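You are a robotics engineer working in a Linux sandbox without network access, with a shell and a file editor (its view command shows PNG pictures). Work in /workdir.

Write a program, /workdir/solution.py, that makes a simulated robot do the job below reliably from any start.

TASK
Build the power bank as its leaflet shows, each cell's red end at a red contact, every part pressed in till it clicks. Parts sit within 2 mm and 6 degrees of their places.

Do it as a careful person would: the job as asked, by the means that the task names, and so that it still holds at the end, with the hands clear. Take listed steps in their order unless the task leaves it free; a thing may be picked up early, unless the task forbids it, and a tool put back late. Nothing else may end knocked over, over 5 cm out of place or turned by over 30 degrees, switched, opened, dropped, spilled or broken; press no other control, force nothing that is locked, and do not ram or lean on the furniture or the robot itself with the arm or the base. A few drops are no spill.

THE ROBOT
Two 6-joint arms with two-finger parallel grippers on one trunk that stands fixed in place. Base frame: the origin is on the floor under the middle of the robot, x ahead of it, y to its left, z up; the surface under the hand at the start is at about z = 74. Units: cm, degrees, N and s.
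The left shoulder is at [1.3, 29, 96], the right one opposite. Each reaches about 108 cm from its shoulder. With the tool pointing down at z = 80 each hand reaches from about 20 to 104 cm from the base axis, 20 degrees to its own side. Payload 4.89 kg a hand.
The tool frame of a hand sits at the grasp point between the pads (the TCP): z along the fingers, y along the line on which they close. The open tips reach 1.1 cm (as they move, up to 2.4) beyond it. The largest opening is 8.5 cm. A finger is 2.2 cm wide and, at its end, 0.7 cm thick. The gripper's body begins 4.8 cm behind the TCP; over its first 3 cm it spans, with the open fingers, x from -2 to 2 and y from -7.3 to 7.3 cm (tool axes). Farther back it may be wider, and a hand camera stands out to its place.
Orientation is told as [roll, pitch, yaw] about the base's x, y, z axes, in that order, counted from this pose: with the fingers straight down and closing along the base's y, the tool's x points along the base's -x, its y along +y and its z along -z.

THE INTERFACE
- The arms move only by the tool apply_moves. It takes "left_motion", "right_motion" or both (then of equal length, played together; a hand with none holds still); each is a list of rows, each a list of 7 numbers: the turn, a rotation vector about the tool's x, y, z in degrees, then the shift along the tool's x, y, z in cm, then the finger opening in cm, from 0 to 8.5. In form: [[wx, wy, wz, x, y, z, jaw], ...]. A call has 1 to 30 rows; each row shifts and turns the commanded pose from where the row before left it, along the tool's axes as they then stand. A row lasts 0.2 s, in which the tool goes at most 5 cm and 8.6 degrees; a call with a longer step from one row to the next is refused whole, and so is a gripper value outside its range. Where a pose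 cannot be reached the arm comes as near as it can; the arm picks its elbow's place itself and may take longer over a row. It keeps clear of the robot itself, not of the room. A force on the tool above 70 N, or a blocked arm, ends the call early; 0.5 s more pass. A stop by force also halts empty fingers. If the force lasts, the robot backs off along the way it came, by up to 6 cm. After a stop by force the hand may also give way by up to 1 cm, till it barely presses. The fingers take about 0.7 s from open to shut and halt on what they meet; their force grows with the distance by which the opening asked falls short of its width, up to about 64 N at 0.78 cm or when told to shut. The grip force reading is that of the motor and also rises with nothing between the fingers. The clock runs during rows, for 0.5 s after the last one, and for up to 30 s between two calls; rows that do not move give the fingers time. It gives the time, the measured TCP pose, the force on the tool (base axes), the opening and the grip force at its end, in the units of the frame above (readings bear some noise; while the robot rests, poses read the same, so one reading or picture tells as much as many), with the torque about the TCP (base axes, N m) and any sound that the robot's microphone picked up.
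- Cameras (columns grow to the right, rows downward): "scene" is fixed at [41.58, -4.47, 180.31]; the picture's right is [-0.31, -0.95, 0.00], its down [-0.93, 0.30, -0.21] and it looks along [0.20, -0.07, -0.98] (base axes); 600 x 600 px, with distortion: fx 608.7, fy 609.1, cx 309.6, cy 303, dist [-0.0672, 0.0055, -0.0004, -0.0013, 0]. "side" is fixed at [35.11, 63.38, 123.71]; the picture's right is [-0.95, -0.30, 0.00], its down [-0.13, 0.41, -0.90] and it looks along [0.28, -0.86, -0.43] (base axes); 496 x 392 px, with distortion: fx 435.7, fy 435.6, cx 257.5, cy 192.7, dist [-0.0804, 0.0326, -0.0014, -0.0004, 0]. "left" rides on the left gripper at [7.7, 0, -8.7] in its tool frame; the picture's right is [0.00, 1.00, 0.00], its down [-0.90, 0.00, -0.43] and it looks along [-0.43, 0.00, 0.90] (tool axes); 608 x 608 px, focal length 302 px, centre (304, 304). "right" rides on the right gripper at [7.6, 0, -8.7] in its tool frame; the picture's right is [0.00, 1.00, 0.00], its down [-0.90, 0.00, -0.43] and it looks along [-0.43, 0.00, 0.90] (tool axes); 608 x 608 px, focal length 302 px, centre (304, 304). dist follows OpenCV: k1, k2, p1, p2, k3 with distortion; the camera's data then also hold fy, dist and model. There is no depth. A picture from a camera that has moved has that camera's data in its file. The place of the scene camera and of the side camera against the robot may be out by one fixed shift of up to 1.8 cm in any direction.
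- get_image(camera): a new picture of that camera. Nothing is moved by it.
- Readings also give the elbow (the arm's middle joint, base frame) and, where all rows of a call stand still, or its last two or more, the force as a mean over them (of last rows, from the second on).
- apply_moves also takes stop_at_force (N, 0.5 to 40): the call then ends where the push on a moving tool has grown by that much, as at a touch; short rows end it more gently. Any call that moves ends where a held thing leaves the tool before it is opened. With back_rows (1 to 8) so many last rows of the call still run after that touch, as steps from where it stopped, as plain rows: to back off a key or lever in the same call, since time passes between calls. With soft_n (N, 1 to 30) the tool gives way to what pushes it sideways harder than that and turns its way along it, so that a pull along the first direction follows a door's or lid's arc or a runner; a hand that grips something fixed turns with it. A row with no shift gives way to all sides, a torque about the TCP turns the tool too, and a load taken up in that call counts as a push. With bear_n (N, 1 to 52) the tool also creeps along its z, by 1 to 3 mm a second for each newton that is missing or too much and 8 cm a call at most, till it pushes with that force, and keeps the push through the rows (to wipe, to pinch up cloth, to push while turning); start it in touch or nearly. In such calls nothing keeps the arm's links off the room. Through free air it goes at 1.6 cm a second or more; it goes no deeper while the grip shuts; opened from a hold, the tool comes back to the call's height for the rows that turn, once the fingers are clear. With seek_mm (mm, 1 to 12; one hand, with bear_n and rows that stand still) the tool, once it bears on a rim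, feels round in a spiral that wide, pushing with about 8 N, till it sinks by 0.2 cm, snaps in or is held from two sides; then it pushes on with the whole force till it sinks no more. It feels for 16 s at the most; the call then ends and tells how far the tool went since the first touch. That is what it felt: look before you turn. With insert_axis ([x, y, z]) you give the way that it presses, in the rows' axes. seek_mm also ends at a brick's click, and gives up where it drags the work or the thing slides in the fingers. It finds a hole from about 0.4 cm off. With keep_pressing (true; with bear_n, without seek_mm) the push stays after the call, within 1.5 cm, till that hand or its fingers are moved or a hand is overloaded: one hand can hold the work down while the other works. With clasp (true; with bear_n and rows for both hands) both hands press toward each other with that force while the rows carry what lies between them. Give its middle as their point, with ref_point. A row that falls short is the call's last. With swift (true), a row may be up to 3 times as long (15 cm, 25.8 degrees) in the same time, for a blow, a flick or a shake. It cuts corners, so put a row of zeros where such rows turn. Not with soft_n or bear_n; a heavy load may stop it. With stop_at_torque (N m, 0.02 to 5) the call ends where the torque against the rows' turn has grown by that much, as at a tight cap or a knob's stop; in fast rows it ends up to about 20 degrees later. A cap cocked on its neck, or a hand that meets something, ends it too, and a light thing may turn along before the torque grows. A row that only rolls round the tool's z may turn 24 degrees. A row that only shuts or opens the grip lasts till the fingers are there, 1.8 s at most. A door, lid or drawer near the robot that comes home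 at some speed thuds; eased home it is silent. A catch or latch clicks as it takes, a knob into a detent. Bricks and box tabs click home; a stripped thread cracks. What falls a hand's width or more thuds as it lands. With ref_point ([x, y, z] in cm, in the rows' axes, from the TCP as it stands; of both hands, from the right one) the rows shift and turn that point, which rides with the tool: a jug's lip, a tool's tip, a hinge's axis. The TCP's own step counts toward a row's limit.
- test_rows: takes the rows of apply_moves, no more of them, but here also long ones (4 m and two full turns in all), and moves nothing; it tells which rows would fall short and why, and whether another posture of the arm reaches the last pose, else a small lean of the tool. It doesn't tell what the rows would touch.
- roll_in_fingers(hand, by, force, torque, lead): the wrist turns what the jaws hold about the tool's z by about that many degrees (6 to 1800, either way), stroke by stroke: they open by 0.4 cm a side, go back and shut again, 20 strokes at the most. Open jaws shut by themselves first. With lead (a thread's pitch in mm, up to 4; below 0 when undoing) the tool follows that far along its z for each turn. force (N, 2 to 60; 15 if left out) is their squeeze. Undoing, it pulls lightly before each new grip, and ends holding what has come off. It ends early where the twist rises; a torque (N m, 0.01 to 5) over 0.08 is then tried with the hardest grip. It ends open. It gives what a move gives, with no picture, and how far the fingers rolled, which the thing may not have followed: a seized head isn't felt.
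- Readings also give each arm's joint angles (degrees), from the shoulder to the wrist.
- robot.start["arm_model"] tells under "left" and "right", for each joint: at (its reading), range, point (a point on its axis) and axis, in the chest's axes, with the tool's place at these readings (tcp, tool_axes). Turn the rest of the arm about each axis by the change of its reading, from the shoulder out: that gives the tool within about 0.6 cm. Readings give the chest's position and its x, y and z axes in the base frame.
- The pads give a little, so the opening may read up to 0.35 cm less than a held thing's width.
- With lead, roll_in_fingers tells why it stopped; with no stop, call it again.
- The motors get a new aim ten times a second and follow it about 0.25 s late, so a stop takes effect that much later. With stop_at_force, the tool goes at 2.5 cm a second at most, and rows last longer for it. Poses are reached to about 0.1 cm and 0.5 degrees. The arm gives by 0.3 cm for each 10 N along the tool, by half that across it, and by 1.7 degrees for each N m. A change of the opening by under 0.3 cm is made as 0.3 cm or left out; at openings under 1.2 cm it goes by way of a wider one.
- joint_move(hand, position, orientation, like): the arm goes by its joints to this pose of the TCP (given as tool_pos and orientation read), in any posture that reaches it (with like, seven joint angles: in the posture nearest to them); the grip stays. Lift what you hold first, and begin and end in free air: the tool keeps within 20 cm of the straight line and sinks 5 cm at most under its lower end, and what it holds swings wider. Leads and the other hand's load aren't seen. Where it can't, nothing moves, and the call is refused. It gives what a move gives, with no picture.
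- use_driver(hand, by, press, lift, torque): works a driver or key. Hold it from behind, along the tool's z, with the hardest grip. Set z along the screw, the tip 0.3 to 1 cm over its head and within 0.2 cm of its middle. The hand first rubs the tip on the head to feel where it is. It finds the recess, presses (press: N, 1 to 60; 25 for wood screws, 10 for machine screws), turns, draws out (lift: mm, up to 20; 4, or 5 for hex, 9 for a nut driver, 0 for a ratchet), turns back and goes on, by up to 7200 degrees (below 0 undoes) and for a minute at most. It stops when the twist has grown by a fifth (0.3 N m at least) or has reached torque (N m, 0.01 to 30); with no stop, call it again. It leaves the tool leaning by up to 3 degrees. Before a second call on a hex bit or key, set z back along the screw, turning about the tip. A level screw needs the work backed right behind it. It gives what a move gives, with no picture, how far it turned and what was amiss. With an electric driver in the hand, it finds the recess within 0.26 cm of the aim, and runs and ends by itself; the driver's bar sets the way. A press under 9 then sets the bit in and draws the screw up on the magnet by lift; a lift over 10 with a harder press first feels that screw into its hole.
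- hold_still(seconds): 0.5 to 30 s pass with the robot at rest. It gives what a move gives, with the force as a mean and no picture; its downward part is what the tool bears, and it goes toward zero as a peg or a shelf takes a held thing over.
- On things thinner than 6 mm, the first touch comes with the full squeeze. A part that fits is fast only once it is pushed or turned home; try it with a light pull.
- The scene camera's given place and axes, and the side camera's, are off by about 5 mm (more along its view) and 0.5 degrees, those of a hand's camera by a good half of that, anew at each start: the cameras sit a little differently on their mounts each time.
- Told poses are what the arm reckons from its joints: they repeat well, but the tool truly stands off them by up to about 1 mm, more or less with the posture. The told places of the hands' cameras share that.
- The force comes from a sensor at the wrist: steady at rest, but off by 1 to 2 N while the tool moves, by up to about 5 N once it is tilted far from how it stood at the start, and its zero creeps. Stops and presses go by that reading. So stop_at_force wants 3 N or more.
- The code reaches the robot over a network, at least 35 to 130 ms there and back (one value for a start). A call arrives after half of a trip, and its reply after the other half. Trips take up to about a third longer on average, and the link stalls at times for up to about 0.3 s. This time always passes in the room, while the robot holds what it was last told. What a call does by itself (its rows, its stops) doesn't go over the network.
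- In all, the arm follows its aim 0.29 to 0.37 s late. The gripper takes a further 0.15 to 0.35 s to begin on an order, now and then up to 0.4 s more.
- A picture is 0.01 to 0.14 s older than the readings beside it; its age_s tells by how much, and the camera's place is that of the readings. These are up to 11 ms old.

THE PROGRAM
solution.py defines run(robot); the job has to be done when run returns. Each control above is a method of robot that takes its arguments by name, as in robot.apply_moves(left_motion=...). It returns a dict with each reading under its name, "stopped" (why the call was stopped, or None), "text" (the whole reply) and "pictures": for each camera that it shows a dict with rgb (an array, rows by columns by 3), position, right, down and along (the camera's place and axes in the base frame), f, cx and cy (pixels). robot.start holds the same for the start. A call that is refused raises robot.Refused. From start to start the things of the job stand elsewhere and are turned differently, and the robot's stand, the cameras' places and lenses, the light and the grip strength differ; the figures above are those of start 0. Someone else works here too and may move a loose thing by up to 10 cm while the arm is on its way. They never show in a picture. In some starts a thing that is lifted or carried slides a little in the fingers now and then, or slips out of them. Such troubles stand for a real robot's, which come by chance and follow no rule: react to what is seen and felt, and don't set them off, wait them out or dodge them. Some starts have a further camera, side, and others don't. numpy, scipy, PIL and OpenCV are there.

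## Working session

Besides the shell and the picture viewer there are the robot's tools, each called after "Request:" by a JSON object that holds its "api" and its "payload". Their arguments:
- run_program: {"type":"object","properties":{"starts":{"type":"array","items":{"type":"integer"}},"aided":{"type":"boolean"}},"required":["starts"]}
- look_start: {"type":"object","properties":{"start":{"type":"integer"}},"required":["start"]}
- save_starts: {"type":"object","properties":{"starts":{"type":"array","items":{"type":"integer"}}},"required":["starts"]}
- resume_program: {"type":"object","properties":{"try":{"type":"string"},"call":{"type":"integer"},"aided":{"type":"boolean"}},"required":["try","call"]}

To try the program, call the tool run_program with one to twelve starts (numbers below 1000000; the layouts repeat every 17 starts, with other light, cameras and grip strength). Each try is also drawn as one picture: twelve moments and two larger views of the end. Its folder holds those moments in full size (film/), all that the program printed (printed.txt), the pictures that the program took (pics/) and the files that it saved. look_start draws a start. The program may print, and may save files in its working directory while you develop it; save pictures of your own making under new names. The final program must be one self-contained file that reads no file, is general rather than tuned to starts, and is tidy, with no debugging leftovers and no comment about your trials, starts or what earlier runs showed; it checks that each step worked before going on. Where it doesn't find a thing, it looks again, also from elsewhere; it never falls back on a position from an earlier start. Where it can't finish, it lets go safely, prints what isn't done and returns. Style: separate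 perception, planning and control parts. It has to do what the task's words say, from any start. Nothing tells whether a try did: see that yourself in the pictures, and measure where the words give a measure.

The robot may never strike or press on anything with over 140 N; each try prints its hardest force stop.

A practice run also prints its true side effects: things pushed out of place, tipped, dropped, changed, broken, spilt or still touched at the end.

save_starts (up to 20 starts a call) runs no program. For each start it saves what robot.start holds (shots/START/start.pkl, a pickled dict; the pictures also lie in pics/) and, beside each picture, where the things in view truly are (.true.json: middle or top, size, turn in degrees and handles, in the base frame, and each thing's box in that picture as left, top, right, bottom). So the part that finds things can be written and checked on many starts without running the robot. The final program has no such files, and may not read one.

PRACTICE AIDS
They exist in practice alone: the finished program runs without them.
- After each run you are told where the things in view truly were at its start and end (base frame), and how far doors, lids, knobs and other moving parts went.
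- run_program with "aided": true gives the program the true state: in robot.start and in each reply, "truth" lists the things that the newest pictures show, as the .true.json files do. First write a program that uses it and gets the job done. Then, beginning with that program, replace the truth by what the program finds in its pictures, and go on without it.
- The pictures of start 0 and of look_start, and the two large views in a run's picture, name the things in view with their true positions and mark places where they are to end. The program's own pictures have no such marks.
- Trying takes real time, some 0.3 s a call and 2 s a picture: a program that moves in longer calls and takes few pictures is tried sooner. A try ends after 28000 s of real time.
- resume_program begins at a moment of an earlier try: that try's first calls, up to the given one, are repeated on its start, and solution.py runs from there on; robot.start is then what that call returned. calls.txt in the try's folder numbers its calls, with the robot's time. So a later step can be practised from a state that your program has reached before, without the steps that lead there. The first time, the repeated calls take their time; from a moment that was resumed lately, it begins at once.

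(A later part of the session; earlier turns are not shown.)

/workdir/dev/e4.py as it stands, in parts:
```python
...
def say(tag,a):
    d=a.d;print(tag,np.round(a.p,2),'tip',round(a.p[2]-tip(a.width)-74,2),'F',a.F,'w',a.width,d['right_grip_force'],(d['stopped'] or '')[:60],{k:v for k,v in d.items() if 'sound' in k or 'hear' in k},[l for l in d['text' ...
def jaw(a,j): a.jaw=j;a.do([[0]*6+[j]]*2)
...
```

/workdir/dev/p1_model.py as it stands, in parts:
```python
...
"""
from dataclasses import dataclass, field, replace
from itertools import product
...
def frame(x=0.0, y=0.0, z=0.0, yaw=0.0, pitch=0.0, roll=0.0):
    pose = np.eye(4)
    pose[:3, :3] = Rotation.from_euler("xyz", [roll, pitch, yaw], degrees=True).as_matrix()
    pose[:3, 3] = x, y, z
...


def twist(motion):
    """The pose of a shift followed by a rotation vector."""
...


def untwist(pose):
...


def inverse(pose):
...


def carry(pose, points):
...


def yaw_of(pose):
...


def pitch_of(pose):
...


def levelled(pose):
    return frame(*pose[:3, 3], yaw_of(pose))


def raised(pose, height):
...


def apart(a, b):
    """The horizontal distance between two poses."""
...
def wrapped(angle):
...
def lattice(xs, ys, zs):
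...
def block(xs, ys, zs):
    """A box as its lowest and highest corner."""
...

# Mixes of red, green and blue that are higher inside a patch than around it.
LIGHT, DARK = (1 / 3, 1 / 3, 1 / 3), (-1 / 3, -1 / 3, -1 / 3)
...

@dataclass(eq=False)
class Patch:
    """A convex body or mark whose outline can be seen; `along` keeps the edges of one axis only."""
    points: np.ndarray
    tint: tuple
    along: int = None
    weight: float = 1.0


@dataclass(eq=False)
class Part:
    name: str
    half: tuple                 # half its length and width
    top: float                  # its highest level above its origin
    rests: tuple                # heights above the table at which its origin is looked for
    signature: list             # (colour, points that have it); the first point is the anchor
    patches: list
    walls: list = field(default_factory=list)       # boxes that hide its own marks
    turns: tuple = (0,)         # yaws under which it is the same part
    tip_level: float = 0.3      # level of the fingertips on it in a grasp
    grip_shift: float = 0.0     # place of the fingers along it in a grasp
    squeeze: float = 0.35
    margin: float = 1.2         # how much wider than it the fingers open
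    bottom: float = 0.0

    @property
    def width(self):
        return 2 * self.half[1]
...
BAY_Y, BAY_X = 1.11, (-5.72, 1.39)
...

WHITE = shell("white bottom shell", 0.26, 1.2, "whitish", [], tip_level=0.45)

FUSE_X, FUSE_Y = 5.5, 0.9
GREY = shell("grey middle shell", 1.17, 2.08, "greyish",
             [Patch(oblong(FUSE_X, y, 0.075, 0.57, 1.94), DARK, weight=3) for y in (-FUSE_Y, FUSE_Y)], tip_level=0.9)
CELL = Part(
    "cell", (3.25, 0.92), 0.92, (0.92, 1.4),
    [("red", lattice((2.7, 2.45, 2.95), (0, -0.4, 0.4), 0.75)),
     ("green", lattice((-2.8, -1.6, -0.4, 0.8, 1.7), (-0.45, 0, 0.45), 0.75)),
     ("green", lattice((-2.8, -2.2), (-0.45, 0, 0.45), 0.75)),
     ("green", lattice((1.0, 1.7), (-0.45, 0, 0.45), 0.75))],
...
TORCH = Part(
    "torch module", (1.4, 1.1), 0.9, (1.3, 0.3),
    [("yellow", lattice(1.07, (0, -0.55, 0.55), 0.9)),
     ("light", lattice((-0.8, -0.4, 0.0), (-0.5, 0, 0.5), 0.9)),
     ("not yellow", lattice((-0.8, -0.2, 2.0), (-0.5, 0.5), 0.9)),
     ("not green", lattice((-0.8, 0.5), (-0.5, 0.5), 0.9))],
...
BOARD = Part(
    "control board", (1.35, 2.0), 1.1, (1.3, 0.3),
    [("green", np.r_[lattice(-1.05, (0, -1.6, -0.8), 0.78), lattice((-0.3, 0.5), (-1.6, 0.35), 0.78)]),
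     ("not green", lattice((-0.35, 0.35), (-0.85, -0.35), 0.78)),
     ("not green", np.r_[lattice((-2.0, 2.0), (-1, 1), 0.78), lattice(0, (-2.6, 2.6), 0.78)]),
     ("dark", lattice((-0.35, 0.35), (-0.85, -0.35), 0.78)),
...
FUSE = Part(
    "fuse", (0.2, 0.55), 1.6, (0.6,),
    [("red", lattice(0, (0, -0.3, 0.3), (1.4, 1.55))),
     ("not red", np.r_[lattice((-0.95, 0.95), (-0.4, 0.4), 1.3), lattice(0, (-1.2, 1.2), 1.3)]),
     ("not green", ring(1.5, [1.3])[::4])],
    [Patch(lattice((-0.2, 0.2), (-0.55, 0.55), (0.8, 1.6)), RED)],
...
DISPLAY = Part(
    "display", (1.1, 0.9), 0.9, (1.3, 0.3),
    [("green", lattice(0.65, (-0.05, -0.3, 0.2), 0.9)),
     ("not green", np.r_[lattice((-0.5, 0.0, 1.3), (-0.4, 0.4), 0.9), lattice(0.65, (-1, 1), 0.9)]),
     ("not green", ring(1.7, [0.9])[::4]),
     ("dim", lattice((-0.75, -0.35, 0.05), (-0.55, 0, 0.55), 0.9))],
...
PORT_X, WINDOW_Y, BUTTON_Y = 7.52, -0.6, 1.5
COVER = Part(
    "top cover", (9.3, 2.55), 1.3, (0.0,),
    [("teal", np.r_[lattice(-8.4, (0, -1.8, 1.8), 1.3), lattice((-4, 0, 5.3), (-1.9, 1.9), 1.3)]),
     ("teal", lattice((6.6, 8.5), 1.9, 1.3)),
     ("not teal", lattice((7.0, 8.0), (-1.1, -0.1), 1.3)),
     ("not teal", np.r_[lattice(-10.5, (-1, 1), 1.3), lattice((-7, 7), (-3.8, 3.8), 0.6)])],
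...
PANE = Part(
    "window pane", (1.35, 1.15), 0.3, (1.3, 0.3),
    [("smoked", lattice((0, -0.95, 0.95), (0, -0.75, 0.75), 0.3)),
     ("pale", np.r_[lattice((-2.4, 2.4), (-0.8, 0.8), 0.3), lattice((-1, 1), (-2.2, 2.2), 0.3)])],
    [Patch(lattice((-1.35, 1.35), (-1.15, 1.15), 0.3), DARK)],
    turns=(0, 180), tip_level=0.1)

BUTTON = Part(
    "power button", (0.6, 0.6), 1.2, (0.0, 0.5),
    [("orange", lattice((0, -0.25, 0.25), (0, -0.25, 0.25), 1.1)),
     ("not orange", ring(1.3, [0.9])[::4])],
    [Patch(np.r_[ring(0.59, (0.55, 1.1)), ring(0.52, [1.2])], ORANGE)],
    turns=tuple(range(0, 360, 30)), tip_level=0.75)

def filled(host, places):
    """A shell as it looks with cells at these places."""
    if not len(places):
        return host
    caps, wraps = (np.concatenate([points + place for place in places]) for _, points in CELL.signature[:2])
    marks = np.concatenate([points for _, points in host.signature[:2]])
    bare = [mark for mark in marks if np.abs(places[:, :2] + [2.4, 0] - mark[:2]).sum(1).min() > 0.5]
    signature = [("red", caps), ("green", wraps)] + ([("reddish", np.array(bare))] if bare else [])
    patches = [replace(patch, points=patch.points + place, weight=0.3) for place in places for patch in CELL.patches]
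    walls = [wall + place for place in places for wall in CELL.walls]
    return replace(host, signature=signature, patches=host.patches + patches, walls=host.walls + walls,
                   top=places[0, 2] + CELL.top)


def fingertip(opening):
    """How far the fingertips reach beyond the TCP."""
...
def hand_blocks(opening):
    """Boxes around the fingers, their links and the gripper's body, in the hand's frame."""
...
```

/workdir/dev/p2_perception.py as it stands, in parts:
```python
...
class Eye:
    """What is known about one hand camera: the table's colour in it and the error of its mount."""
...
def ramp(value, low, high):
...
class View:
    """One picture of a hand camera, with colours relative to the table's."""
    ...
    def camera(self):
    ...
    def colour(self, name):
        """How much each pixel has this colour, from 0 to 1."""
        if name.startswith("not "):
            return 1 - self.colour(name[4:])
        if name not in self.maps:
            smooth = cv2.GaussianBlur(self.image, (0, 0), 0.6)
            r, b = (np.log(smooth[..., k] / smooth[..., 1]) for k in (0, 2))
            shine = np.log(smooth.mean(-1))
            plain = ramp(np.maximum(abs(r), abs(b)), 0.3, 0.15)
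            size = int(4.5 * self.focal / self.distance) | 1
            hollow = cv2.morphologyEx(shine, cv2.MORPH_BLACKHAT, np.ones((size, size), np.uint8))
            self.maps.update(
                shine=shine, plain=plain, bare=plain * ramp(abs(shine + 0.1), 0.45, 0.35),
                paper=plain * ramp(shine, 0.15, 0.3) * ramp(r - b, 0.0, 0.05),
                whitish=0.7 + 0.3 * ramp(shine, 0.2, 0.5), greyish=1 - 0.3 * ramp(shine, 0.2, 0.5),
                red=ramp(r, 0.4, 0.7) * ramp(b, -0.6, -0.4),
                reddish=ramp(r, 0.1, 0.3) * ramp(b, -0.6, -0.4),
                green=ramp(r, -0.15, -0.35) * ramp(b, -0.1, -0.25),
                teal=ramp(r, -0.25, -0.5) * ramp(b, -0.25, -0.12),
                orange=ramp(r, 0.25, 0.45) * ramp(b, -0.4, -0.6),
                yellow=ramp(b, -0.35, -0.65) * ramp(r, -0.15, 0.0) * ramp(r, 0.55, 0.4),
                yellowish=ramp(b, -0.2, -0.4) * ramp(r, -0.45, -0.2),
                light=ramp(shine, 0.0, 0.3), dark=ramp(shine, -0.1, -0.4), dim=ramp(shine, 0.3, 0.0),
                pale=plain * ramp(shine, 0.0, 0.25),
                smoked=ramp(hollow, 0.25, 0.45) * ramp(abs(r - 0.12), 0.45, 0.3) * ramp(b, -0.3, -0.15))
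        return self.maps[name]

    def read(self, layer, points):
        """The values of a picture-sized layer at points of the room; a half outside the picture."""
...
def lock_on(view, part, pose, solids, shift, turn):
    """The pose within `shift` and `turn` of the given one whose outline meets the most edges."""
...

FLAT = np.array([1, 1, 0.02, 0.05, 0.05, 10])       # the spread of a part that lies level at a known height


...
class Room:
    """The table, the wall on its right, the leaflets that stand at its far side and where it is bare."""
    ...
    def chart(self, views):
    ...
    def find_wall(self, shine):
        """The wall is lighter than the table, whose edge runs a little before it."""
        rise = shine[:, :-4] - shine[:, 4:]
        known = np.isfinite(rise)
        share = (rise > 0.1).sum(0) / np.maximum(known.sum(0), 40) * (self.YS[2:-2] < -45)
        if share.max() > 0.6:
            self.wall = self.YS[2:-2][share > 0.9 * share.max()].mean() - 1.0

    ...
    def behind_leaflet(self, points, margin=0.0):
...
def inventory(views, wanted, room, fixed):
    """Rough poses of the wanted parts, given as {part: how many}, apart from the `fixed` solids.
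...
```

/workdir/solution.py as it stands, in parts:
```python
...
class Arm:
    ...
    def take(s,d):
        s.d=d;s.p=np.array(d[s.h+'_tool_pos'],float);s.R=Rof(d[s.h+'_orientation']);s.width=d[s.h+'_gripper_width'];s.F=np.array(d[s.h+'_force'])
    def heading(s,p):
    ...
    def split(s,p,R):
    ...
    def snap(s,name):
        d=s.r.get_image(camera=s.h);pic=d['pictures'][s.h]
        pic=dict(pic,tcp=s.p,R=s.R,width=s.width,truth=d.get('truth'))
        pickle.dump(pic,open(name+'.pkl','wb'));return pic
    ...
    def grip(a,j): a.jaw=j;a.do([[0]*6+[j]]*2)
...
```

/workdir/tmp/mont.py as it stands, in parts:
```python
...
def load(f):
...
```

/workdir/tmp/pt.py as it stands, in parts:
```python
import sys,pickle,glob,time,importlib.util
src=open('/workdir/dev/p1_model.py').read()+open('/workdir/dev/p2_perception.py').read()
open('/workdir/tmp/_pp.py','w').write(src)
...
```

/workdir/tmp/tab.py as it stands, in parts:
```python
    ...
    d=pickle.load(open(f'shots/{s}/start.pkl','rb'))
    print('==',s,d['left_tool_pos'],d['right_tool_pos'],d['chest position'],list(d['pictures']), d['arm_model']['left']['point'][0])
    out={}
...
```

View /workdir/tmp/a.png

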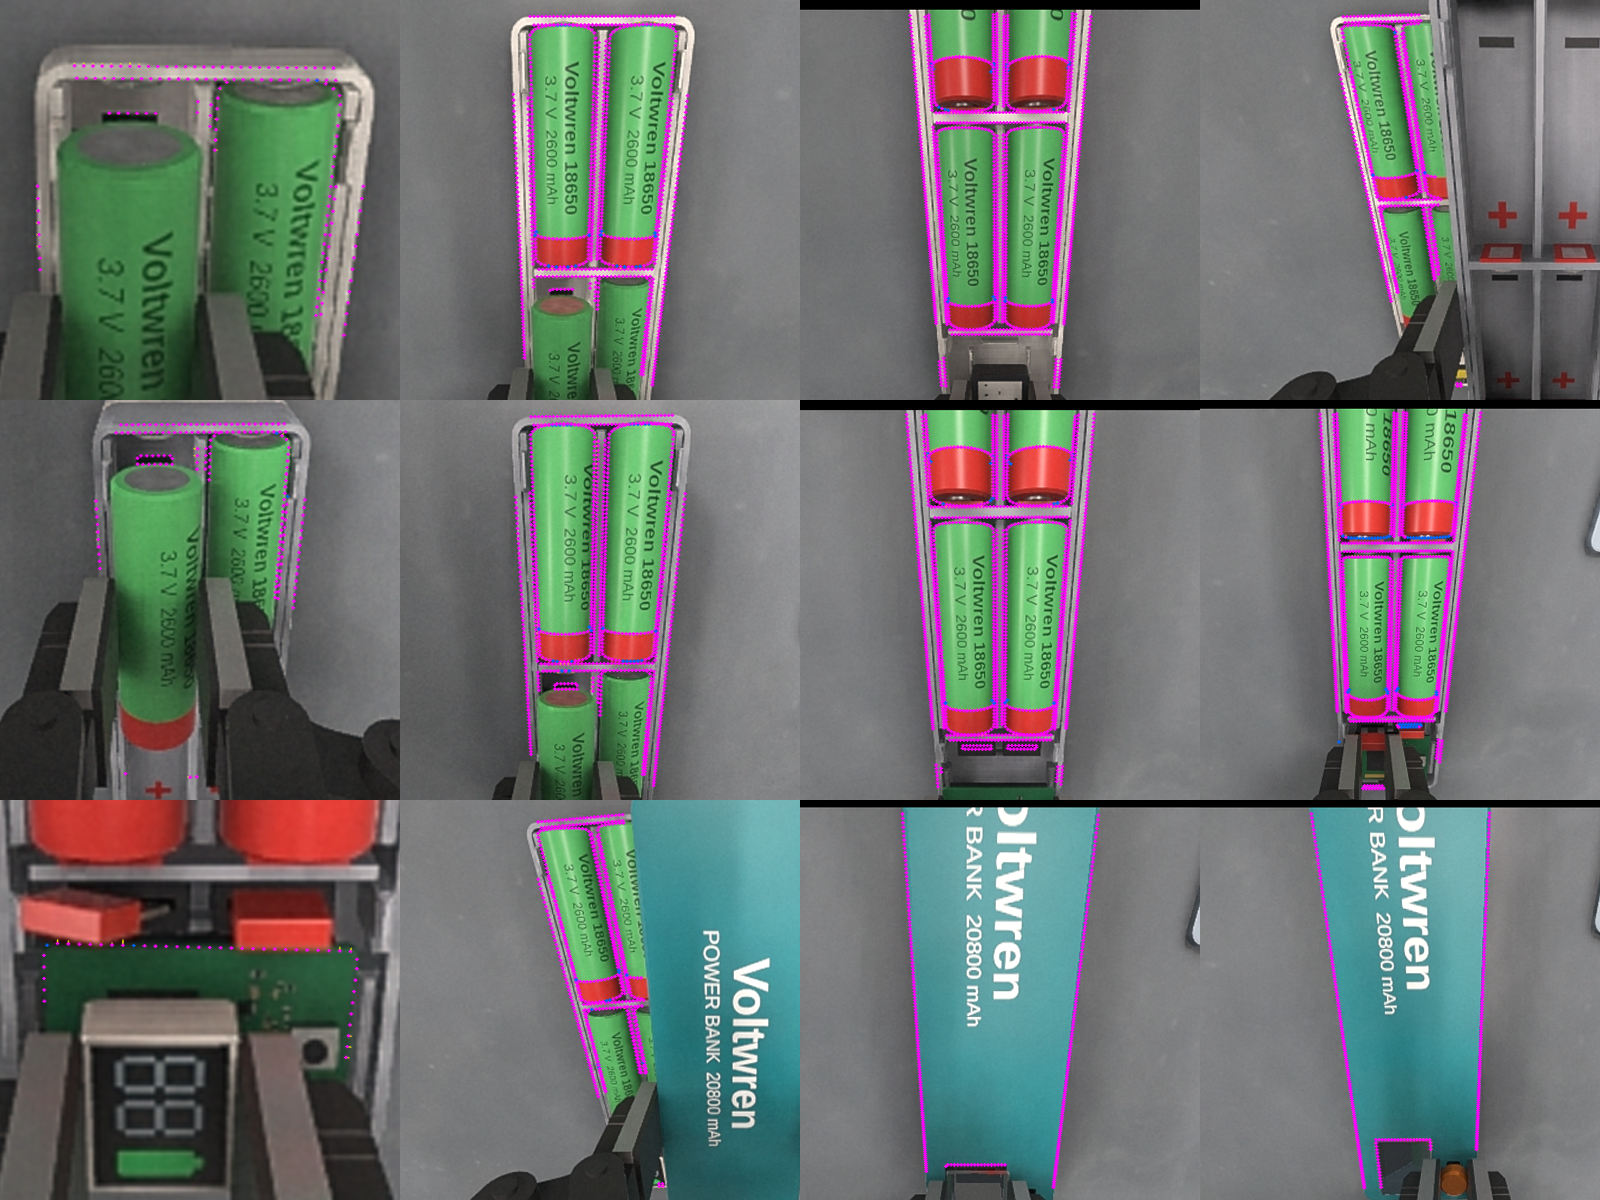

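```bash
cd /workdir && python3 - <<'E'
s=open('dev/p1_model.py').read()
s=s.replace('''def levelled(pose):''','''def roll_of(pose):
    return np.degrees(np.arctan2(pose[2, 1], pose[2, 2]))


def tilt_of(pose):
    return np.degrees(np.arccos(np.clip(pose[2, 2], -1, 1)))


def levelled(pose):''')
s=s.replace('''from dataclasses import''','''from collections import Counter
from dataclasses import''')
s=s.replace('''def filled(host''','''@dataclass(eq=False)
class Step:
    part: Part
    seat: np.ndarray            # the part's pose in the frame of the bottom shell
    release: float              # how far above its seat the fingers let go of it
    face: float                 # level of the face that is pressed, above its origin
    spots: tuple = (0.0,)       # places along it where it is pressed, in turn


def cell_steps(level):
    return [Step(CELL, frame(x, y, level), 1.0, 0.92) for x in BAY_X for y in (BAY_Y, -BAY_Y)]


LEAFLET = [*cell_steps(1.18),
           Step(TORCH, frame(7.31, 0, 0.29), 0.2, 0.9),
           Step(GREY, frame(z=1.2), 0.3, 2.08, (0.0, 3.2, -5.5)),
           *cell_steps(3.28),
           Step(BOARD, frame(PORT_X, 0, 2.37), 0.45, 0.78),
           Step(FUSE, frame(FUSE_X, -FUSE_Y, 2.42), 0.0, 1.6, (0.5,)),
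           Step(FUSE, frame(FUSE_X, FUSE_Y, 2.42), 0.0, 1.6, (0.5,)),
           Step(DISPLAY, frame(PORT_X, WINDOW_Y, 3.15), 0.15, 0.9),
           Step(COVER, frame(z=3.28), 0.35, 1.3, (0.0, 4.5, -6.0)),
           Step(PANE, frame(PORT_X, WINDOW_Y, 4.28), 0.35, 0.3),
           Step(BUTTON, frame(PORT_X, BUTTON_Y, 4.03), 0.25, 1.2)]


def filled(host''')
s=s.replace("turns=(0, 180), tip_level=0.1)","turns=(0, 180), tip_level=0.03)")
s=s.replace('''# Mixes of red''','''TABLE = 74.0

# Mixes of red''')
open('dev/p1_model.py','w').write(s)
s=open('dev/p2_perception.py').read()
s=s.replace("share.max()].mean() - 1.0","share.max()].mean() + 0.25")
s=s.replace("bare=plain * ramp(abs(shine + 0.1), 0.45, 0.35)","bare=plain * ramp(abs(shine + 0.12), 0.36, 0.28)")
s=s.replace('''FLAT = np.array([1, 1, 0.02, 0.05, 0.05, 10])       # the spread of a part that lies level at a known height
''','''# How far a part may be from where it is expected, along and about its own axes.
FLAT = np.array([1, 1, 0.02, 0.05, 0.05, 10])       # level at a known height
STANDING = np.array([1, 1, 0.1, 0.2, 0.1, 10])      # level at about a known height
LYING = np.array([1, 1, 0.3, 3, 6, 10])             # as it happens to lie
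HELD = np.array([0.5, 0.1, 0.08, 0.5, 1.5, 1])      # between the fingers


def follow(part, pose, views, spread, solids=lambda view: (), shift=0.9, turn=4):
    """Measures a part that is near this pose in all the views; returns its pose and the support in each."""
    turn = turn if len(part.turns) <= 2 else 0
    sightings = [(view, lock_on(view, part, pose, solids(view), shift, turn), solids(view)) for view in views]
    return measure(part, sightings, pose, spread)
''')
open('dev/p2_perception.py','w').write(s)
E
cat > dev/p3_planning.py <<'E'


# ===================================================================== Planning

LOOSE_TOP = 2.5     # no loose part stands higher above the table


def distance_to(solids, points):
    """How near the points come to the solids."""
    nearest = np.inf
    for pose, box in solids:
        local = carry(inverse(pose), points)
        nearest = min(nearest, np.linalg.norm(local - np.clip(local, *box), axis=-1).min())
    return nearest


def hand_points(opening):
    """Points on the underside of the fingers, the gripper and its camera."""
    boxes = [*hand_blocks(opening), block((-10, -2.4), (-2.5, 2.5), (6.5, 12))]
    return np.concatenate([lattice(np.linspace(low[0], high[0], 5), np.linspace(low[1], high[1], 3), low[2])
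                           for low, high in boxes])


class Scene:
    """What is built so far and where the other parts are believed to be."""

    def __init__(self):
        self.room = Room(TABLE)
        self.loose = {}             # for each kind of part its likely poses, the surest first
        self.bank = None            # the pose of the bottom shell, once it lies on the building site
        self.done = []

    def wanted(self):
        parts = [step.part for step in LEAFLET if step not in self.done]
        return Counter(parts if self.bank is not None else [WHITE, *parts])

    def seat(self, step):
        return self.bank @ step.seat

    def height(self):
        return max([WHITE.top] + [step.seat[2, 3] + step.part.top for step in self.done])

    def host(self):
        """The topmost shell as it looks now, and its pose in the bank."""
        part, seat, cells = WHITE, np.eye(4), []
        for step in self.done:
            if step.part in (GREY, COVER):
                part, seat, cells = step.part, step.seat, []
            elif step.part is CELL:
                cells.append(step.seat[:3, 3] - seat[:3, 3])
        return replace(filled(part, np.array(cells)), rests=(seat[2, 3],)), seat

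    def bank_solids(self, grow=0.0):
        if self.bank is None:
            return []
        return [(self.bank, replace(WHITE, top=self.height()).box(grow))]

    def loose_solids(self, but=None):
        wanted = self.wanted()
        return [(pose, part.box()) for part, poses in self.loose.items()
                for pose in poses[:wanted[part]] if pose is not but]

    def replace(self, part, old, *new):
        """Puts new knowledge of a loose part in place of the old."""
        self.loose[part] = [*new, *(pose for pose in self.loose.get(part, [])
                                    if pose is not old and all(apart(pose, other) > 1.2 for other in new))]

    def site(self):
        """A bare place for the bottom shell, well within the reach of both hands."""
        room, shell = self.room, self.loose[WHITE][0]
        others = self.loose_solids(but=shell)
        footprint = lattice(np.linspace(-9.3, 9.3, 13), (-2.6, 0, 2.6), 0.5)
        surround = lattice(np.linspace(-11, 11, 15), np.linspace(-5, 5, 7), 0.5)

        def merit(site):
            points = carry(site, surround)
            own = np.all(np.abs(carry(inverse(shell), points)[:, :2]) < np.add(WHITE.half, 1.5), axis=1)
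            bare = room.bare[np.searchsorted(room.XS, points[:, 0]), np.searchsorted(room.YS, points[:, 1])]
            free = min(distance_to(others, carry(site, footprint)), 4.5)
            return 3 * free + 20 * np.mean(bare | own) - 0.25 * np.hypot(site[0, 3] - 45, site[1, 3] + 10)

        return max((frame(x, y, room.table, -90) for x in range(37, 58) for y in range(-22, 5, 2)), key=merit)


class Reach:
    """What one arm can reach in the room, from the lengths of its links."""
    SPAN, SIDE_STEP, WRIST, HAND, GIRTH = 80.5, 13.4, 10.0, 24.2, 9.0

    def __init__(self, start, side, room):
        self.shoulder = np.add(start["chest position"], start["arm_model"][side]["point"][0])
        self.inward, self.room = 1 if side == "right" else -1, room
        self.park = frame(60, self.shoulder[1] + 6 * self.inward, room.table + 28)

    def heading(self, hand):
        x, y, _ = carry(hand, (0, 0, self.HAND)) - self.shoulder
        return np.degrees(np.arctan2(y, x) - self.inward * np.arcsin(min(1, self.SIDE_STEP / np.hypot(x, y))))

    def wound(self, hand):
        """The hand's yaw as the wrist comes to it without passing its stop."""
        heading = self.heading(hand)
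        return heading + wrapped(yaw_of(hand) - heading)

    def allows(self, hand, points=hand_points(5)):
        """Whether the hand can be at this pose, with the arm and these points of it clear of the room."""
        across = frame(yaw=self.heading(hand))[:3, 1]
        outward = np.cross(across, hand[:3, 2])
        outward /= np.linalg.norm(outward)
        wrist = carry(hand, (0, 0, self.HAND)) - self.WRIST * outward - self.inward * self.SIDE_STEP * across
        points = carry(hand, points)
        return (np.linalg.norm(wrist - self.shoulder) < self.SPAN and outward @ hand[:3, 0] > np.cos(np.radians(163))
                and min(wrist[1] - self.GIRTH, points[:, 1].min() - 0.3) > self.room.wall
                and not self.room.behind_leaflet(points, 0.5).any())

    def between(self, start, goal, stride=4.5, sweep=8.0):
        """Poses along the straight way, near enough together for one row each."""
        first, last = (np.r_[pose[:3, 3], self.wound(pose), pitch_of(pose), roll_of(pose)] for pose in (start, goal))
        span = last - first
        count = int(max(np.linalg.norm(span[:3]) / stride, np.abs(span[3:]).sum() / sweep)) + 1
        return [frame(*(first + span * k / count)) for k in range(1, count + 1)]

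    def route(self, start, goal, level, points):
        """Corners of a way on which these points of the hand and its load stay above a level."""
        ends = [raised(pose, max(0, level - carry(pose, points)[:, 2].min())) for pose in (start, goal)]
        leave, arrive = (frame(0.4 * (58 - pose[0, 3]), 0.4 * (-12 - pose[1, 3]), 2) @ pose for pose in ends)
        for middle in ([], [leave], [arrive], [leave, arrive]):
            corners = [ends[0], *middle, ends[1]]
            poses = [pose for pair in zip(corners, corners[1:]) for pose in self.between(*pair)]
            if all(self.allows(pose, points) for pose in poses[1:-1]):
                break
        return [*corners, goal]


@dataclass(eq=False)
class Grasp:
    pose: np.ndarray            # the part's pose, under the turn in which it will be seated
    hand: np.ndarray            # the hand's pose relative to the part
    opening: float
    cost: float


def holds_on(part):
    """Poses of the hand relative to a part, as (cost, pose), the plainest first."""
    slack = min(4.0, part.half[0] - 2) if part.half[0] > 3 else 0
    holds = []
    for flip, shift, pitch in product((0, 180), np.unique(np.linspace(-slack, slack, 5)), (0, -12, 12, -24, 24)):
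        drop = 1.1 * np.sin(np.radians(abs(pitch)))
        level = max(part.tip_level, min(part.bottom + 0.25, part.tip_level) + drop)
        if level < part.top - 0.15:
            hand = frame(part.grip_shift + shift, 0, level, flip, pitch) @ frame(z=fingertip(part.width))
            holds.append((flip / 300 + abs(shift) / 2 + abs(pitch) / 5, hand))
    return sorted(holds, key=lambda hold: hold[0])


def plan_grasp(reach, now, part, pose, seat, obstacles):
    """The best grasp on a part with which this arm can also bring it to its seat, or None."""
    best = None
    for cost, hand in holds_on(part):
        if best and cost > best.cost:
            break
        if not reach.allows(seat @ hand):
            continue
        for turn, margin in product(part.turns, (part.margin, 0.7)):
            turned, opening = pose @ frame(yaw=turn), part.width + margin
            points, place = hand_points(opening), turned @ hand
            if all(reach.allows(raised(place, lift), points) for lift in (0, 6)):
                winding = sum(abs(reach.wound(place) - reach.wound(other)) for other in (now, seat @ hand))
                crowding = max(0, 0.5 - distance_to(obstacles, carry(place, points)))
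                total = cost + winding / 500 + 12 * crowding + part.margin - margin
                if not best or total < best.cost:
                    best = Grasp(turned, hand, opening, total)
    return best


def plan_drag(reach, part, pose):
    """Hand poses that hook a part lying along the wall with both fingertips and draw it out, or None."""
    facing = levelled(pose) @ frame(yaw=90 if pose[0, 0] < 0 else -90)
    behind = facing @ frame(part.half[1] + 1.3 + 0.55 * part.top, 0, part.bottom + 0.75, 0, -27)
    hook = behind @ frame(z=fingertip(8))
    if not reach.allows(hook, hand_points(8)):
        return None
    for way in np.arange(2, 14):
        if reach.allows(frame(y=way) @ levelled(pose) @ frame(z=3)):
            return hook, frame(y=way + 2.5) @ hook
    return None


def top_view(reach, part, hand, level):
    """A pose above a grasp from which the camera looks down on the part, the fingertips above this level."""
    above = raised(hand, level + 2.4 - hand[2, 3])
    forward = levelled(hand)[:3, 0]
    options = [(3, 5), (0, 6), (-4, 8)] if part.half[0] > 5 else [(7, 0), (4, 2), (0, 4), (-4, 6)]
    poses = [frame(*(ahead * forward + [0, 0, rise])) @ above for ahead, rise in options]
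    return next((pose for pose in poses if reach.allows(pose)), raised(above, 3))


def seat_views(part, hover):
    """Poses beside the one over a seat, from which the camera sees past the held part."""
    forward, across = levelled(hover)[:3, :2].T
    steps = [7.5 * across, -7.5 * across] if part.half[0] > 5 else [(3.5 + 0.6 * part.half[0]) * forward]
    return [frame(*step[:2], 0.8) @ hover for step in steps]


def calibration_views(shell):
    """Hand poses turned and tilted about a shell, which reveal how the camera is mounted."""
    attitudes = [(0, 0, 0), (0, 18, 0), (45, 0, 20), (90, -12, 0), (90, 22, 0), (135, 0, -20), (180, 0, 0)]
    return [shell @ frame(0, 0, 1, *attitude) @ frame(4, 0, 9) for attitude in attitudes]


def survey_views(side, table, again):
    """Poses from which one hand's camera takes in its half of the table; others each time."""
    y = (-33 if side == "right" else 9) + (0, 4, -2)[again % 3]
    return [frame(x + (0, -4, 3)[again % 3], y, table + 24) for x in (52, 77)]
E
cat > dev/p4_control.py <<'E'


# ====================================================================== Control

class Setback(Exception):
    """Something did not go as meant; the step may be tried again."""


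class Arm:
    """One arm with its gripper and camera."""
    TOOL_AXES = np.array([-1, 1, -1])

    def __init__(self, robot, side, room):
        self.robot, self.side, self.room = robot, side, room
        self.reach, self.eye = Reach(robot.start, side, room), Eye()
        self.load = self.grip = None        # the held part and its pose in the hand
        self.clicked = False
        self.note(robot.start)
        self.aim, self.jaw = self.pose, min(8.5, self.opening)

    def note(self, reply):
        roll, pitch, yaw = reply[f"{self.side}_orientation"]
        self.pose = frame(*reply[f"{self.side}_tool_pos"], yaw, pitch, roll)
        self.opening, self.squeeze = reply[f"{self.side}_gripper_width"], reply[f"{self.side}_grip_force"]
        self.push = reply[f"{self.side}_force"][2]
        self.clicked |= "snap" in str(reply.get("heard"))

    def play(self, poses, **options):
        """Leads the hand through these poses, one row each."""
        for first in range(0, len(poses), 30):
            chunk = [self.aim, *poses[first:first + 30]]
            motions = [untwist(inverse(before) @ after) for before, after in zip(chunk, chunk[1:])]
            rows = [np.r_[motion[3:] * self.TOOL_AXES, motion[:3] * self.TOOL_AXES, self.jaw].tolist()
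                    for motion in motions]
            reply = self.robot.apply_moves(**{f"{self.side}_motion": rows}, **options)
            self.note(reply)
            self.aim = self.pose if reply["stopped"] else chunk[-1]
            if reply["stopped"]:
                raise Setback(f"the {self.side} arm stopped: {reply['stopped']}")

    def move(self, *corners, stride=4.5, **options):
        """Moves along straight lines through free air and comes to rest."""
        poses = [self.aim]
        for corner in corners:
            if np.abs(corner - poses[-1]).max() > 1e-3:
                poses += self.reach.between(poses[-1], corner, stride)
        self.play([*poses[1:], corners[-1]], **options)
        lag = untwist(inverse(self.aim) @ self.pose)
        miss = np.linalg.norm(lag[:3])
        self.aim = self.aim @ twist(lag * (1 if miss > 0.15 else 0.2))
        if miss > 1:
            raise Setback(f"the {self.side} arm fell short of its way")

    def travel(self, goal, level):
        """Goes to a pose with the fingers and the load above this level on the way."""
        points = hand_points(self.jaw)
        if self.load:
            points = np.r_[points, carry(self.grip, lattice(*self.load.box().T))]
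        self.move(*self.reach.route(self.aim, goal, level, points))

    def settle(self, goal, tolerance):
        """Moves to a pose; joints that stick short of it are freed by a small sway."""
        self.move(goal)
        for turn in range(8):
            if apart(self.pose, goal) < tolerance:
                return
            sway = frame(0.15 * np.cos(2.4 * turn), 0.15 * np.sin(2.4 * turn), 0.15) @ goal
            self.move(sway, goal)

    def set_jaw(self, opening):
        self.jaw = float(np.clip(opening, 0, 8.5))
        self.play([self.aim] * 3)

    def let_go(self, play=0.4):
        width, self.load, self.grip = self.load.width, None, None
        self.set_jaw(width + play)

    def bear_down(self, goal, limit, stride=0.3):
        """Sinks toward a pose in short steps until it is there, something clicks or it pushes with this force."""
        idle, clicked = self.push, self.clicked
        for _ in range(30):
            height, force = self.pose[2, 3] - goal[2, 3], self.push - idle
            if height < 0.05 or force > limit or self.clicked != clicked:
                break
            drift = (goal - self.pose)[:2, 3] * (0.7 if force > 4 else 0)
            self.play([frame(*drift, -min(stride, height)) @ self.aim])
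        return self.pose[2, 3] - goal[2, 3]

    def look(self):
        picture = self.robot.get_image(camera=self.side)["pictures"][self.side]
        opening = self.load.width + 0.25 if self.load else self.opening
        view = View(picture, self.eye, self.pose, opening, self.room.table)
        view.load = [(self.pose @ self.grip, self.load.box(0.15))] if self.load else []
        return view


class Builder:
    """Works through the leaflet."""
    ATTEMPTS, FULL_PRESS = 7, 56

    def __init__(self, robot):
        self.scene = Scene()
        self.arms = [Arm(robot, side, self.scene.room) for side in ("right", "left")]
        self.arm = self.arms[0]
        self.surveys = 0

    def build(self):
        self.persist(self.lay_out_shell)
        for arm in self.arms:
            self.persist(self.calibrate, arm)
        for step in LEAFLET:
            self.persist(self.fit, step)

    def persist(self, action, *arguments):
        for attempt in range(self.ATTEMPTS):
            try:
                return action(*arguments)
            except Setback as setback:
                print(f"Setback: {setback}")
                self.recover()
        raise Setback("too many setbacks")

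    @property
    def headroom(self):
        """The level above which a hand and its load are clear of everything on the table."""
        return self.scene.room.table + max(LOOSE_TOP, self.scene.height()) + 0.7

    def use(self, arm):
        if arm is not self.arm:
            self.park(self.arm)
            self.arm = arm

    def park(self, arm):
        arm.travel(arm.reach.park, self.headroom + 5)

    # ------------------------------------------------------------ finding

    def survey(self):
        """Looks over the whole table with both hands and lists the loose parts."""
        scene, views = self.scene, []
        for arm in sorted(self.arms, key=lambda arm: arm is not self.arm):
            for pose in survey_views(arm.side, scene.room.table, self.surveys):
                arm.travel(pose, self.headroom + 5)
                views.append(arm.look())
            self.park(arm)
        if not self.surveys:
            scene.room.chart(views)
        self.surveys += 1
        if scene.bank is not None:
            self.spot_bank(views)
        found = inventory(views, scene.wanted(), scene.room, scene.bank_solids(0.5))
        scene.loose = {part: [pose for _, pose in results] for part, results in found.items()}

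    def spot_bank(self, views):
        host, place = self.scene.host()
        results = [result for view in views for result in sight(view, host, self.scene.room, view.load, 3)]
        quality, pose = max(results, key=lambda result: result[0], default=(0, None))
        if quality > 0.3:
            self.scene.bank = levelled(pose) @ inverse(place)
        return quality > 0.3

    def find_bank(self):
        """Looks for the bank from higher up, around where it was."""
        arm, bank = self.arm, self.scene.bank
        for x, y in ((0, 0), (0, 9), (0, -9), (9, 0), (-9, 0)):
            pose = bank @ frame(x + 4, y, 20)
            if arm.reach.allows(pose):
                arm.travel(pose, self.headroom)
                if self.spot_bank([arm.look()]):
                    return
        raise Setback("the bank is not to be seen")

    def measure_bank(self, views, solids=(), shift=0.9):
        """Measures the bank in these views; tells whether they all show it where it was."""
        host, place = self.scene.host()
        pose, support = follow(host, self.scene.bank @ place, views, STANDING, lambda view: [*view.load, *solids], shift)
        if min(support) > 0.5:
            self.scene.bank = levelled(pose) @ inverse(place)
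        return min(support) > 0.5

    def calibrate(self, arm):
        """Finds how a hand's camera is mounted, from views of the bottom shell."""
        self.use(arm)
        self.find_bank()
        poses, views = calibration_views(self.scene.bank), []
        for pose in filter(arm.reach.allows, poses):
            arm.travel(pose, self.headroom)
            views.append(arm.look())
        sightings = [(view, lock_on(view, WHITE, self.scene.bank, (), 1.0, 4), ()) for view in views]
        pose, support = measure(WHITE, sightings, self.scene.bank, STANDING, [0.3] * 3 + [0.4] * 3)
        if min(support) < 0.6:
            arm.eye.correction = np.eye(4)
            raise Setback("the views of the bottom shell disagree")
        self.scene.bank = levelled(pose)

    # ------------------------------------------------------------ taking

    def choose(self, part, seat):
        """The arm, the loose part and the grasp that make the least work."""
        scene, options = self.scene, []
        for rough, arm in product(scene.loose[part][:scene.wanted()[part]], self.arms):
            grasp = plan_grasp(arm.reach, arm.pose, part, rough, seat, scene.loose_solids(but=rough))
            if grasp:
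                options.append((grasp.cost + (arm is not self.arm) + apart(rough, seat) / 8, arm, rough, grasp))
        return min(options, key=lambda option: option[0])[1:] if options else None

    def inspect(self, part, rough, hand):
        """Looks down on a loose part and notes where it is; returns the view and its pose, or None."""
        scene, arm = self.scene, self.arm
        level = max(rough[2, 3] + part.top, scene.room.table + LOOSE_TOP) + 1.5
        pose = top_view(arm.reach, part, hand, level)
        for rise in (0, 10):
            arm.travel(raised(pose, rise), self.headroom + 1)
            view = arm.look()
            results = [(quality - apart(pose, rough) / 20, pose)
                       for quality, pose in sight(view, part, scene.room, scene.bank_solids(0.3)) if quality > 0.3]
            if results:
                found = max(results, key=lambda result: result[0])[1]
                scene.replace(part, rough, found)
                turn = wrapped((yaw_of(found) - yaw_of(rough)) * len(part.turns)) / len(part.turns)
                return (view, found) if not rise and apart(found, rough) < 2 and abs(turn) < 25 else None
        scene.replace(part, rough)
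        return None

    def draw_from_wall(self, part):
        """Pulls a part that lies too near the wall for any grasp out into the open."""
        scene, arm = self.scene, self.arms[0]
        self.use(arm)
        rough = scene.loose[part][0]
        plan = plan_drag(arm.reach, part, rough)
        if not plan:
            scene.replace(part, rough)
            return
        arm.jaw = 8
        arm.travel(raised(plan[0], 12), self.headroom + 2)
        pose, (support,) = follow(part, rough, [arm.look()], FLAT, shift=1.5, turn=6)
        plan = plan_drag(arm.reach, part, pose)
        if support < 0.4 or not plan:
            scene.replace(part, rough)
            return
        hook, drawn = plan
        arm.move(raised(hook, 4))
        arm.move(hook, stop_at_force=10)
        arm.move(drawn, stride=0.7)
        arm.move(frame(y=-1, z=6) @ drawn)
        scene.replace(part, rough, frame(y=apart(hook, drawn) - 1) @ pose)

    def take(self, part, seat):
        """Picks up a part of this kind so that it can be brought to this seat."""
        for _ in range(8):
            if not self.scene.loose.get(part):
                self.survey()
                continue
            choice = self.choose(part, seat)
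            if not choice:
                self.draw_from_wall(part)
                continue
            arm, rough, grasp = choice
            self.use(arm)
            arm.jaw = grasp.opening
            sighting = self.inspect(part, rough, grasp.pose @ grasp.hand)
            if sighting and self.grasp(part, *sighting, seat):
                return
        raise Setback(f"no {part.name} is to be had")

    def grasp(self, part, first_view, rough, seat):
        """Measures a part from just above it and takes it; tells whether it was still there."""
        scene, arm = self.scene, self.arm
        grasp = plan_grasp(arm.reach, arm.pose, part, rough, seat, scene.loose_solids(but=rough))
        if not grasp:
            return False
        clear = part.top - part.tip_level + 1.6
        arm.jaw = grasp.opening
        arm.travel(raised(grasp.pose @ grasp.hand, clear), scene.room.table + LOOSE_TOP + 0.5)
        pose, support = follow(part, grasp.pose, [first_view, arm.look()], LYING, turn=3)
        if min(support) < 0.35:
            return False
        if tilt_of(pose) < 4:
            pose = levelled(pose)
        elif part is CELL:
            pose = frame(*pose[:3, 3], yaw_of(pose), pitch_of(pose))
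        hand = pose @ grasp.hand
        arm.move(raised(hand, clear - 1), hand, stop_at_force=8)
        arm.settle(hand, 0.08)
        arm.set_jaw(part.width - part.squeeze)
        if arm.squeeze < 4 or abs(arm.opening - part.width + 0.1) > 0.4:
            raise Setback(f"the fingers did not close on the {part.name}")
        x, _, z = carry(inverse(arm.pose), pose[:3, 3])
        arm.load, arm.grip, arm.clicked = part, inverse(grasp.hand), False
        arm.grip[:3, 3] = x, 0, z
        scene.replace(part, rough)
        arm.move(raised(hand, 1.5), stride=0.8)
        return True

    def measure_load(self, view):
        """Measures where the held part sits between the fingers."""
        arm = self.arm
        if arm.load is not PANE:
            pose, (support,) = follow(arm.load, view.hand @ arm.grip, [view], HELD, shift=0.6, turn=0)
            if support < 0.4:
                raise Setback(f"the {arm.load.name} is not where it was in the fingers")
            arm.grip = inverse(view.hand) @ pose
            view.load = [(pose, arm.load.box(0.15))]

    # ------------------------------------------------------------ setting and pressing

    def lay_out_shell(self):
        """Moves the bottom shell to the building site."""
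        while not self.scene.loose.get(WHITE):
            if self.surveys >= 4:
                raise Setback("the bottom shell is not to be seen")
            self.survey()
        site = self.scene.site()
        self.take(WHITE, site)
        self.scene.bank = self.put_down(site)

    def put_down(self, place):
        arm = self.arm
        goal = place @ inverse(arm.grip)
        arm.travel(raised(goal, 0.8), self.headroom)
        arm.bear_down(raised(goal, -0.3), 3, 0.2)
        pose = levelled(arm.pose @ arm.grip)
        arm.let_go(1.0)
        arm.move(raised(arm.aim, 3))
        return raised(pose, place[2, 3] - pose[2, 3])

    def fit(self, step):
        """Takes a part, sets it into its seat and presses it home."""
        if not self.arm.load:
            self.take(step.part, self.scene.seat(step))
        goal = self.line_up(step)
        self.set_in(step, goal)
        if not self.arm.clicked:
            self.press_home(step)
        self.scene.done.append(step)

    def line_up(self, step):
        """Measures the seat and the held part; returns the hand's pose with the part in its seat."""
        scene, arm, part = self.scene, self.arm, step.part
        hover = scene.height() + 0.45 - step.seat[2, 3] - part.bottom

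        def over_seat():
            return raised(scene.seat(step) @ inverse(arm.grip), hover)

        for _ in range(3):
            views = []
            for pose in seat_views(part, over_seat()):
                arm.travel(pose, self.headroom)
                views.append(arm.look())
                self.measure_load(views[-1])
            if self.measure_bank(views):
                arm.move(over_seat())
                view = arm.look()
                self.measure_load(view)
                if part.half[0] > 5 or self.measure_bank([*views, view], shift=0.15):
                    goal = scene.seat(step) @ inverse(arm.grip)
                    arm.move(raised(goal, hover))
                    return goal
            self.find_bank()
        raise Setback(f"the seat of the {part.name} is not to be seen")

    def set_in(self, step, goal):
        """Lowers the held part into its seat and lets go of it."""
        arm = self.arm
        if step.part is FUSE:
            arm.settle(raised(goal, 0.9), 0.02)
            arm.bear_down(raised(goal, -0.3), 45, 0.25)
        else:
            release = raised(goal, step.release)
            arm.settle(raised(release, 0.6), 0.05)
            if arm.bear_down(release, 5, 0.2) > 0.3:
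                arm.move(raised(release, 1.5))
                raise Setback(f"the {step.part.name} does not enter its seat")
        arm.let_go()
        arm.move(raised(goal, step.release + 2.5), stride=1.0)

    def press_home(self, step):
        """Checks how the part lies in its seat and presses it with the shut fingers till it clicks."""
        scene, arm, part = self.scene, self.arm, step.part
        for spot_x in step.spots * (1 if len(step.spots) > 1 else 2):
            view = arm.look()
            pose, (support,) = follow(part, raised(scene.seat(step), 0.6 * step.release), [view], LYING / 3)
            if part.half[0] < 5:
                self.measure_bank([view], [(pose, part.box(0.1))], 0.5)
            if part is not PANE and (support < 0.35 or apart(pose, scene.seat(step)) > 0.45):
                break
            tips = scene.seat(step) @ frame(spot_x, 0, step.face + fingertip(0))
            tips = min((tips, tips @ frame(yaw=180)), key=lambda hand: abs(wrapped(yaw_of(hand) - yaw_of(arm.pose))))
            arm.move(raised(tips, 2.5))
            arm.set_jaw(0)
            arm.move(raised(tips, step.release + 0.1))
            height = arm.bear_down(raised(tips, -0.5), self.FULL_PRESS) - 0.5
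            arm.move(raised(tips, 2.5), stride=1.5)
            if arm.clicked and height < 0.2:
                return
            arm.set_jaw(part.width + 0.5)
        scene.replace(part, None, pose)
        raise Setback(f"the {part.name} has not clicked in")

    # ------------------------------------------------------------ getting clear

    def recover(self):
        """Lifts the working hand clear, keeping only what it still holds."""
        arm = self.arm
        try:
            arm.play([arm.aim] * 2)
            if arm.load and (arm.squeeze < 4 or arm.opening > arm.load.width + 0.4):
                self.scene.replace(arm.load, None, self.fallen(arm))
                arm.let_go(1.0)
            elif not arm.load and arm.squeeze > 4 and arm.jaw > 0:
                arm.set_jaw(arm.opening + 0.8)
            arm.move(raised(arm.pose, max(0, self.headroom + 4 - arm.pose[2, 3])), stride=1.5)
        except Setback as setback:
            print(f"Setback: {setback}")

    def fallen(self, arm):
        """Where the part that has left the fingers would lie."""
        pose = levelled(arm.pose @ arm.grip)
        return raised(pose, self.scene.room.table - arm.load.bottom - pose[2, 3])

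    def finish(self):
        """Puts down what is still held and takes the hands away."""
        arm = self.arm
        arm.jaw = 8.5 if not arm.load else arm.jaw
        self.park(arm)


def run(robot):
    builder = Builder(robot)
    try:
        builder.build()
    except (Setback, robot.Refused) as reason:
        print(f"Giving up: {reason}")
    try:
        builder.finish()
    except (Setback, robot.Refused) as reason:
        print(f"The hands may not be clear: {reason}")
    missing = [step.part.name for step in LEAFLET if step not in builder.scene.done]
    print("Not fitted: " + ", ".join(missing) if missing else "The power bank is built; every part clicked in.")
E
cat > dev/hook.py <<'E'


# ---- dev hooks
import pickle as _pk, base64 as _b64
_L=open('log.txt','w',buffering=1);_S={'n':0,'t':0,'truth':None,'quiet':0,'q':[]}
_NM={'white bottom shell':'white bottom','grey middle shell':'grey middle','cell':'lithium','torch module':'torch','control board':'control','fuse':'fuse','display':'charge','top cover':'top cover','window pane':'pane','power button':'button'}
def _f(T): return f'({T[0,3]:.2f},{T[1,3]:.2f},{T[2,3]:.2f}) y{yaw_of(T):.1f} p{pitch_of(T):.1f} r{roll_of(T):.1f}'
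def _log(*a): print(f"[{_S['n']}]",*a,file=_L)
def _true(part,pose,truth):
    c=[t for t in truth or [] if _NM[part.name.split(',')[0]] in t['name']]
    if not c: return ''
    mid=carry(pose,(0,0,(part.top+part.bottom)/2 if 'shell' not in part.name else (0.75 if 'white' in part.name else 1.19)))
    t=min(c,key=lambda t:np.linalg.norm(t['centre']-mid));k=len(part.turns)
    return f"err {np.round(mid-t['centre'],2)} {wrapped((yaw_of(pose)-t['yaw'])*k)/k:.1f} tilt {t['tilt']}"
class _R:
    def __init__(s,r): s.r=r;s.start=r.start;s.Refused=r.Refused
    def __getattr__(s,k):
        def f(**a):
            d=getattr(s.r,k)(**a);_S['n']+=1;_S['t']=d.get('time',_S['t'])
            if k=='get_image': _S['truth']=d.get('truth')
            else:
                h='left' if 'left_motion' in a else 'right';rows=a.get(h+'_motion',[]);w=d[h+'_gripper_width']
                _log(h[0],len(rows),d[h+'_tool_pos'],d[h+'_orientation'],f"tip {d[h+'_tool_pos'][2]-fingertip(w)-74:.2f} F",d[h+'_force'],'w',w,d[h+'_grip_force'],d.get('heard',''),d['stopped'] or '')
            return d
        return f
_look=Arm.look
def _look2(s):
    v=_look(s);v.truth=_S['truth'];v.n=_S['n']
    _pk.dump(dict(hand=v.hand,side=s.side,white=s.eye.white,corr=s.eye.correction,opening=s.load.width+0.25 if s.load else s.opening,truth=v.truth,load=s.load and s.load.name,grip=s.grip),open(f'v{v.n}.pkl','wb'));return v
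Arm.look=_look2
_measure=measure
def measure(part,sightings,prior,spread,mount_spread=None):
    pose,sup=_measure(part,sightings,prior,spread,mount_spread);v=sightings[-1][0]
    if not _S['quiet']:
        _log('   fit',part.name,[x[0].n for x in sightings],_f(pose),np.round(sup,2),_true(part,pose,v.truth),'inhand '+_f(inverse(v.hand)@pose) if spread is HELD else '')
        if mount_spread is not None: _log('   cal',np.round(untwist(v.eye.correction),3))
    return pose,sup
_sight=sight
def sight(view,part,*a):
    _S['quiet']+=1;r=_sight(view,part,*a);_S['quiet']-=1
    _log('   sight',part.name,view.n,' | '.join(f'{q:.2f} {_f(p)[:-12]}' for q,p in r[:4]));return r
_survey=Builder.survey
def _survey2(b):
    _survey(b);_log('survey wall',b.scene.room.wall,{p.name:len(v) for p,v in b.scene.loose.items()});_pk.dump(b.scene.room.__dict__,open('room.pkl','wb'))
Builder.survey=_survey2
def _state(b):
    return dict(n=_S['n'],room=dict(b.scene.room.__dict__,bare=np.packbits(b.scene.room.bare)),loose={p.name:v for p,v in b.scene.loose.items()},bank=b.scene.bank,done=len(b.scene.done),arm=b.arm.side,
                arms=[(a.eye.white,a.eye.correction,a.aim,a.jaw,a.reach.shoulder) for a in b.arms])
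_persist=Builder.persist
def _persist2(b,action,*a):
    k=LEAFLET.index(a[0]) if a and a[0] in LEAFLET else action.__name__
    if isinstance(k,int):
        _pk.dump(_state(b),open(f'state{k}.pkl','wb'))
        if k>=STOP: raise Setback('dev stop')
    _log('=====',k,a[0].part.name if isinstance(k,int) else '',f"t={_S['t']}")
    return _persist(b,action,*a)
Builder.persist=_persist2
def print(*a,**k):
    import builtins
    if 'file' in k: return builtins.print(*a,**k)
    builtins.print(f"[{_S['n']}]",*[str(x)[:130] for x in a]);_log('PRINT',*a)
if STATE:
    _st=_pk.loads(_b64.b64decode(STATE));_init=Builder.__init__
    def _init2(b,robot):
        robot.start.setdefault('arm_model',{s:{'point':[x[4]-robot.start['chest position']]} for s,x in zip(('right','left'),_st['arms'])})
        _init(b,robot);_S['n']=_st['n'];r=b.scene.room;sh=r.bare.shape;r.__dict__.update(_st['room']);r.bare=np.unpackbits(r.bare)[:sh[0]*sh[1]].reshape(sh)>0
        P={s.part.name:s.part for s in LEAFLET};b.scene.loose={P[n]:v for n,v in _st['loose'].items() if n in P};b.scene.bank=_st['bank'];b.scene.done=LEAFLET[:_st['done']];b.surveys=1
        for a,x in zip(b.arms,_st['arms']):
            a.eye.white,a.eye.correction,a.aim,a.jaw=x[:4]
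            if a.side==_st['arm']: b.arm=a
    def _build(b):
        for step in LEAFLET[len(b.scene.done):]: b.persist(b.fit,step)
    Builder.__init__=_init2;Builder.build=_build
_run=run
def run(robot): _run(_R(robot))
E
cat > mk.py <<'E'
"""mk.py final | mk.py dev [stop] [state.pkl] [extra.py]"""
import sys,base64,pickle
s=''.join(open(f'/workdir/dev/{n}.py').read() for n in ('p1_model','p2_perception','p3_planning','p4_control'))
a=sys.argv[1:]
if a[0]=='dev':
    st=[x for x in a if x.endswith('.pkl')]
    s+=f"\nSTOP={a[1] if len(a)>1 else 99}\nSTATE={base64.b64encode(open(st[0],'rb').read()) if st else None!r}\n"
    for x in a:
        if x.endswith('.py'): s+=open(x).read()
    s+=open('/workdir/dev/hook.py').read()
    if st: print('resume call',pickle.load(open(st[0],'rb'))['n'])
compile(s,'s','exec');open('/workdir/solution.py','w').write(s)
E
python3 mk.py dev 2; python3 -m pyflakes solution.py 2>/dev/null | head; grep -n -i "heard\|stopped" runs/014_start16/calls.txt | head -3; head -5 runs/014_start16/calls.txt
```

```text
1 2.0 s apply_moves
2 4.3 s apply_moves
3 5.5 s apply_moves
4 6.8 s apply_moves
5 8.2 s apply_moves
```

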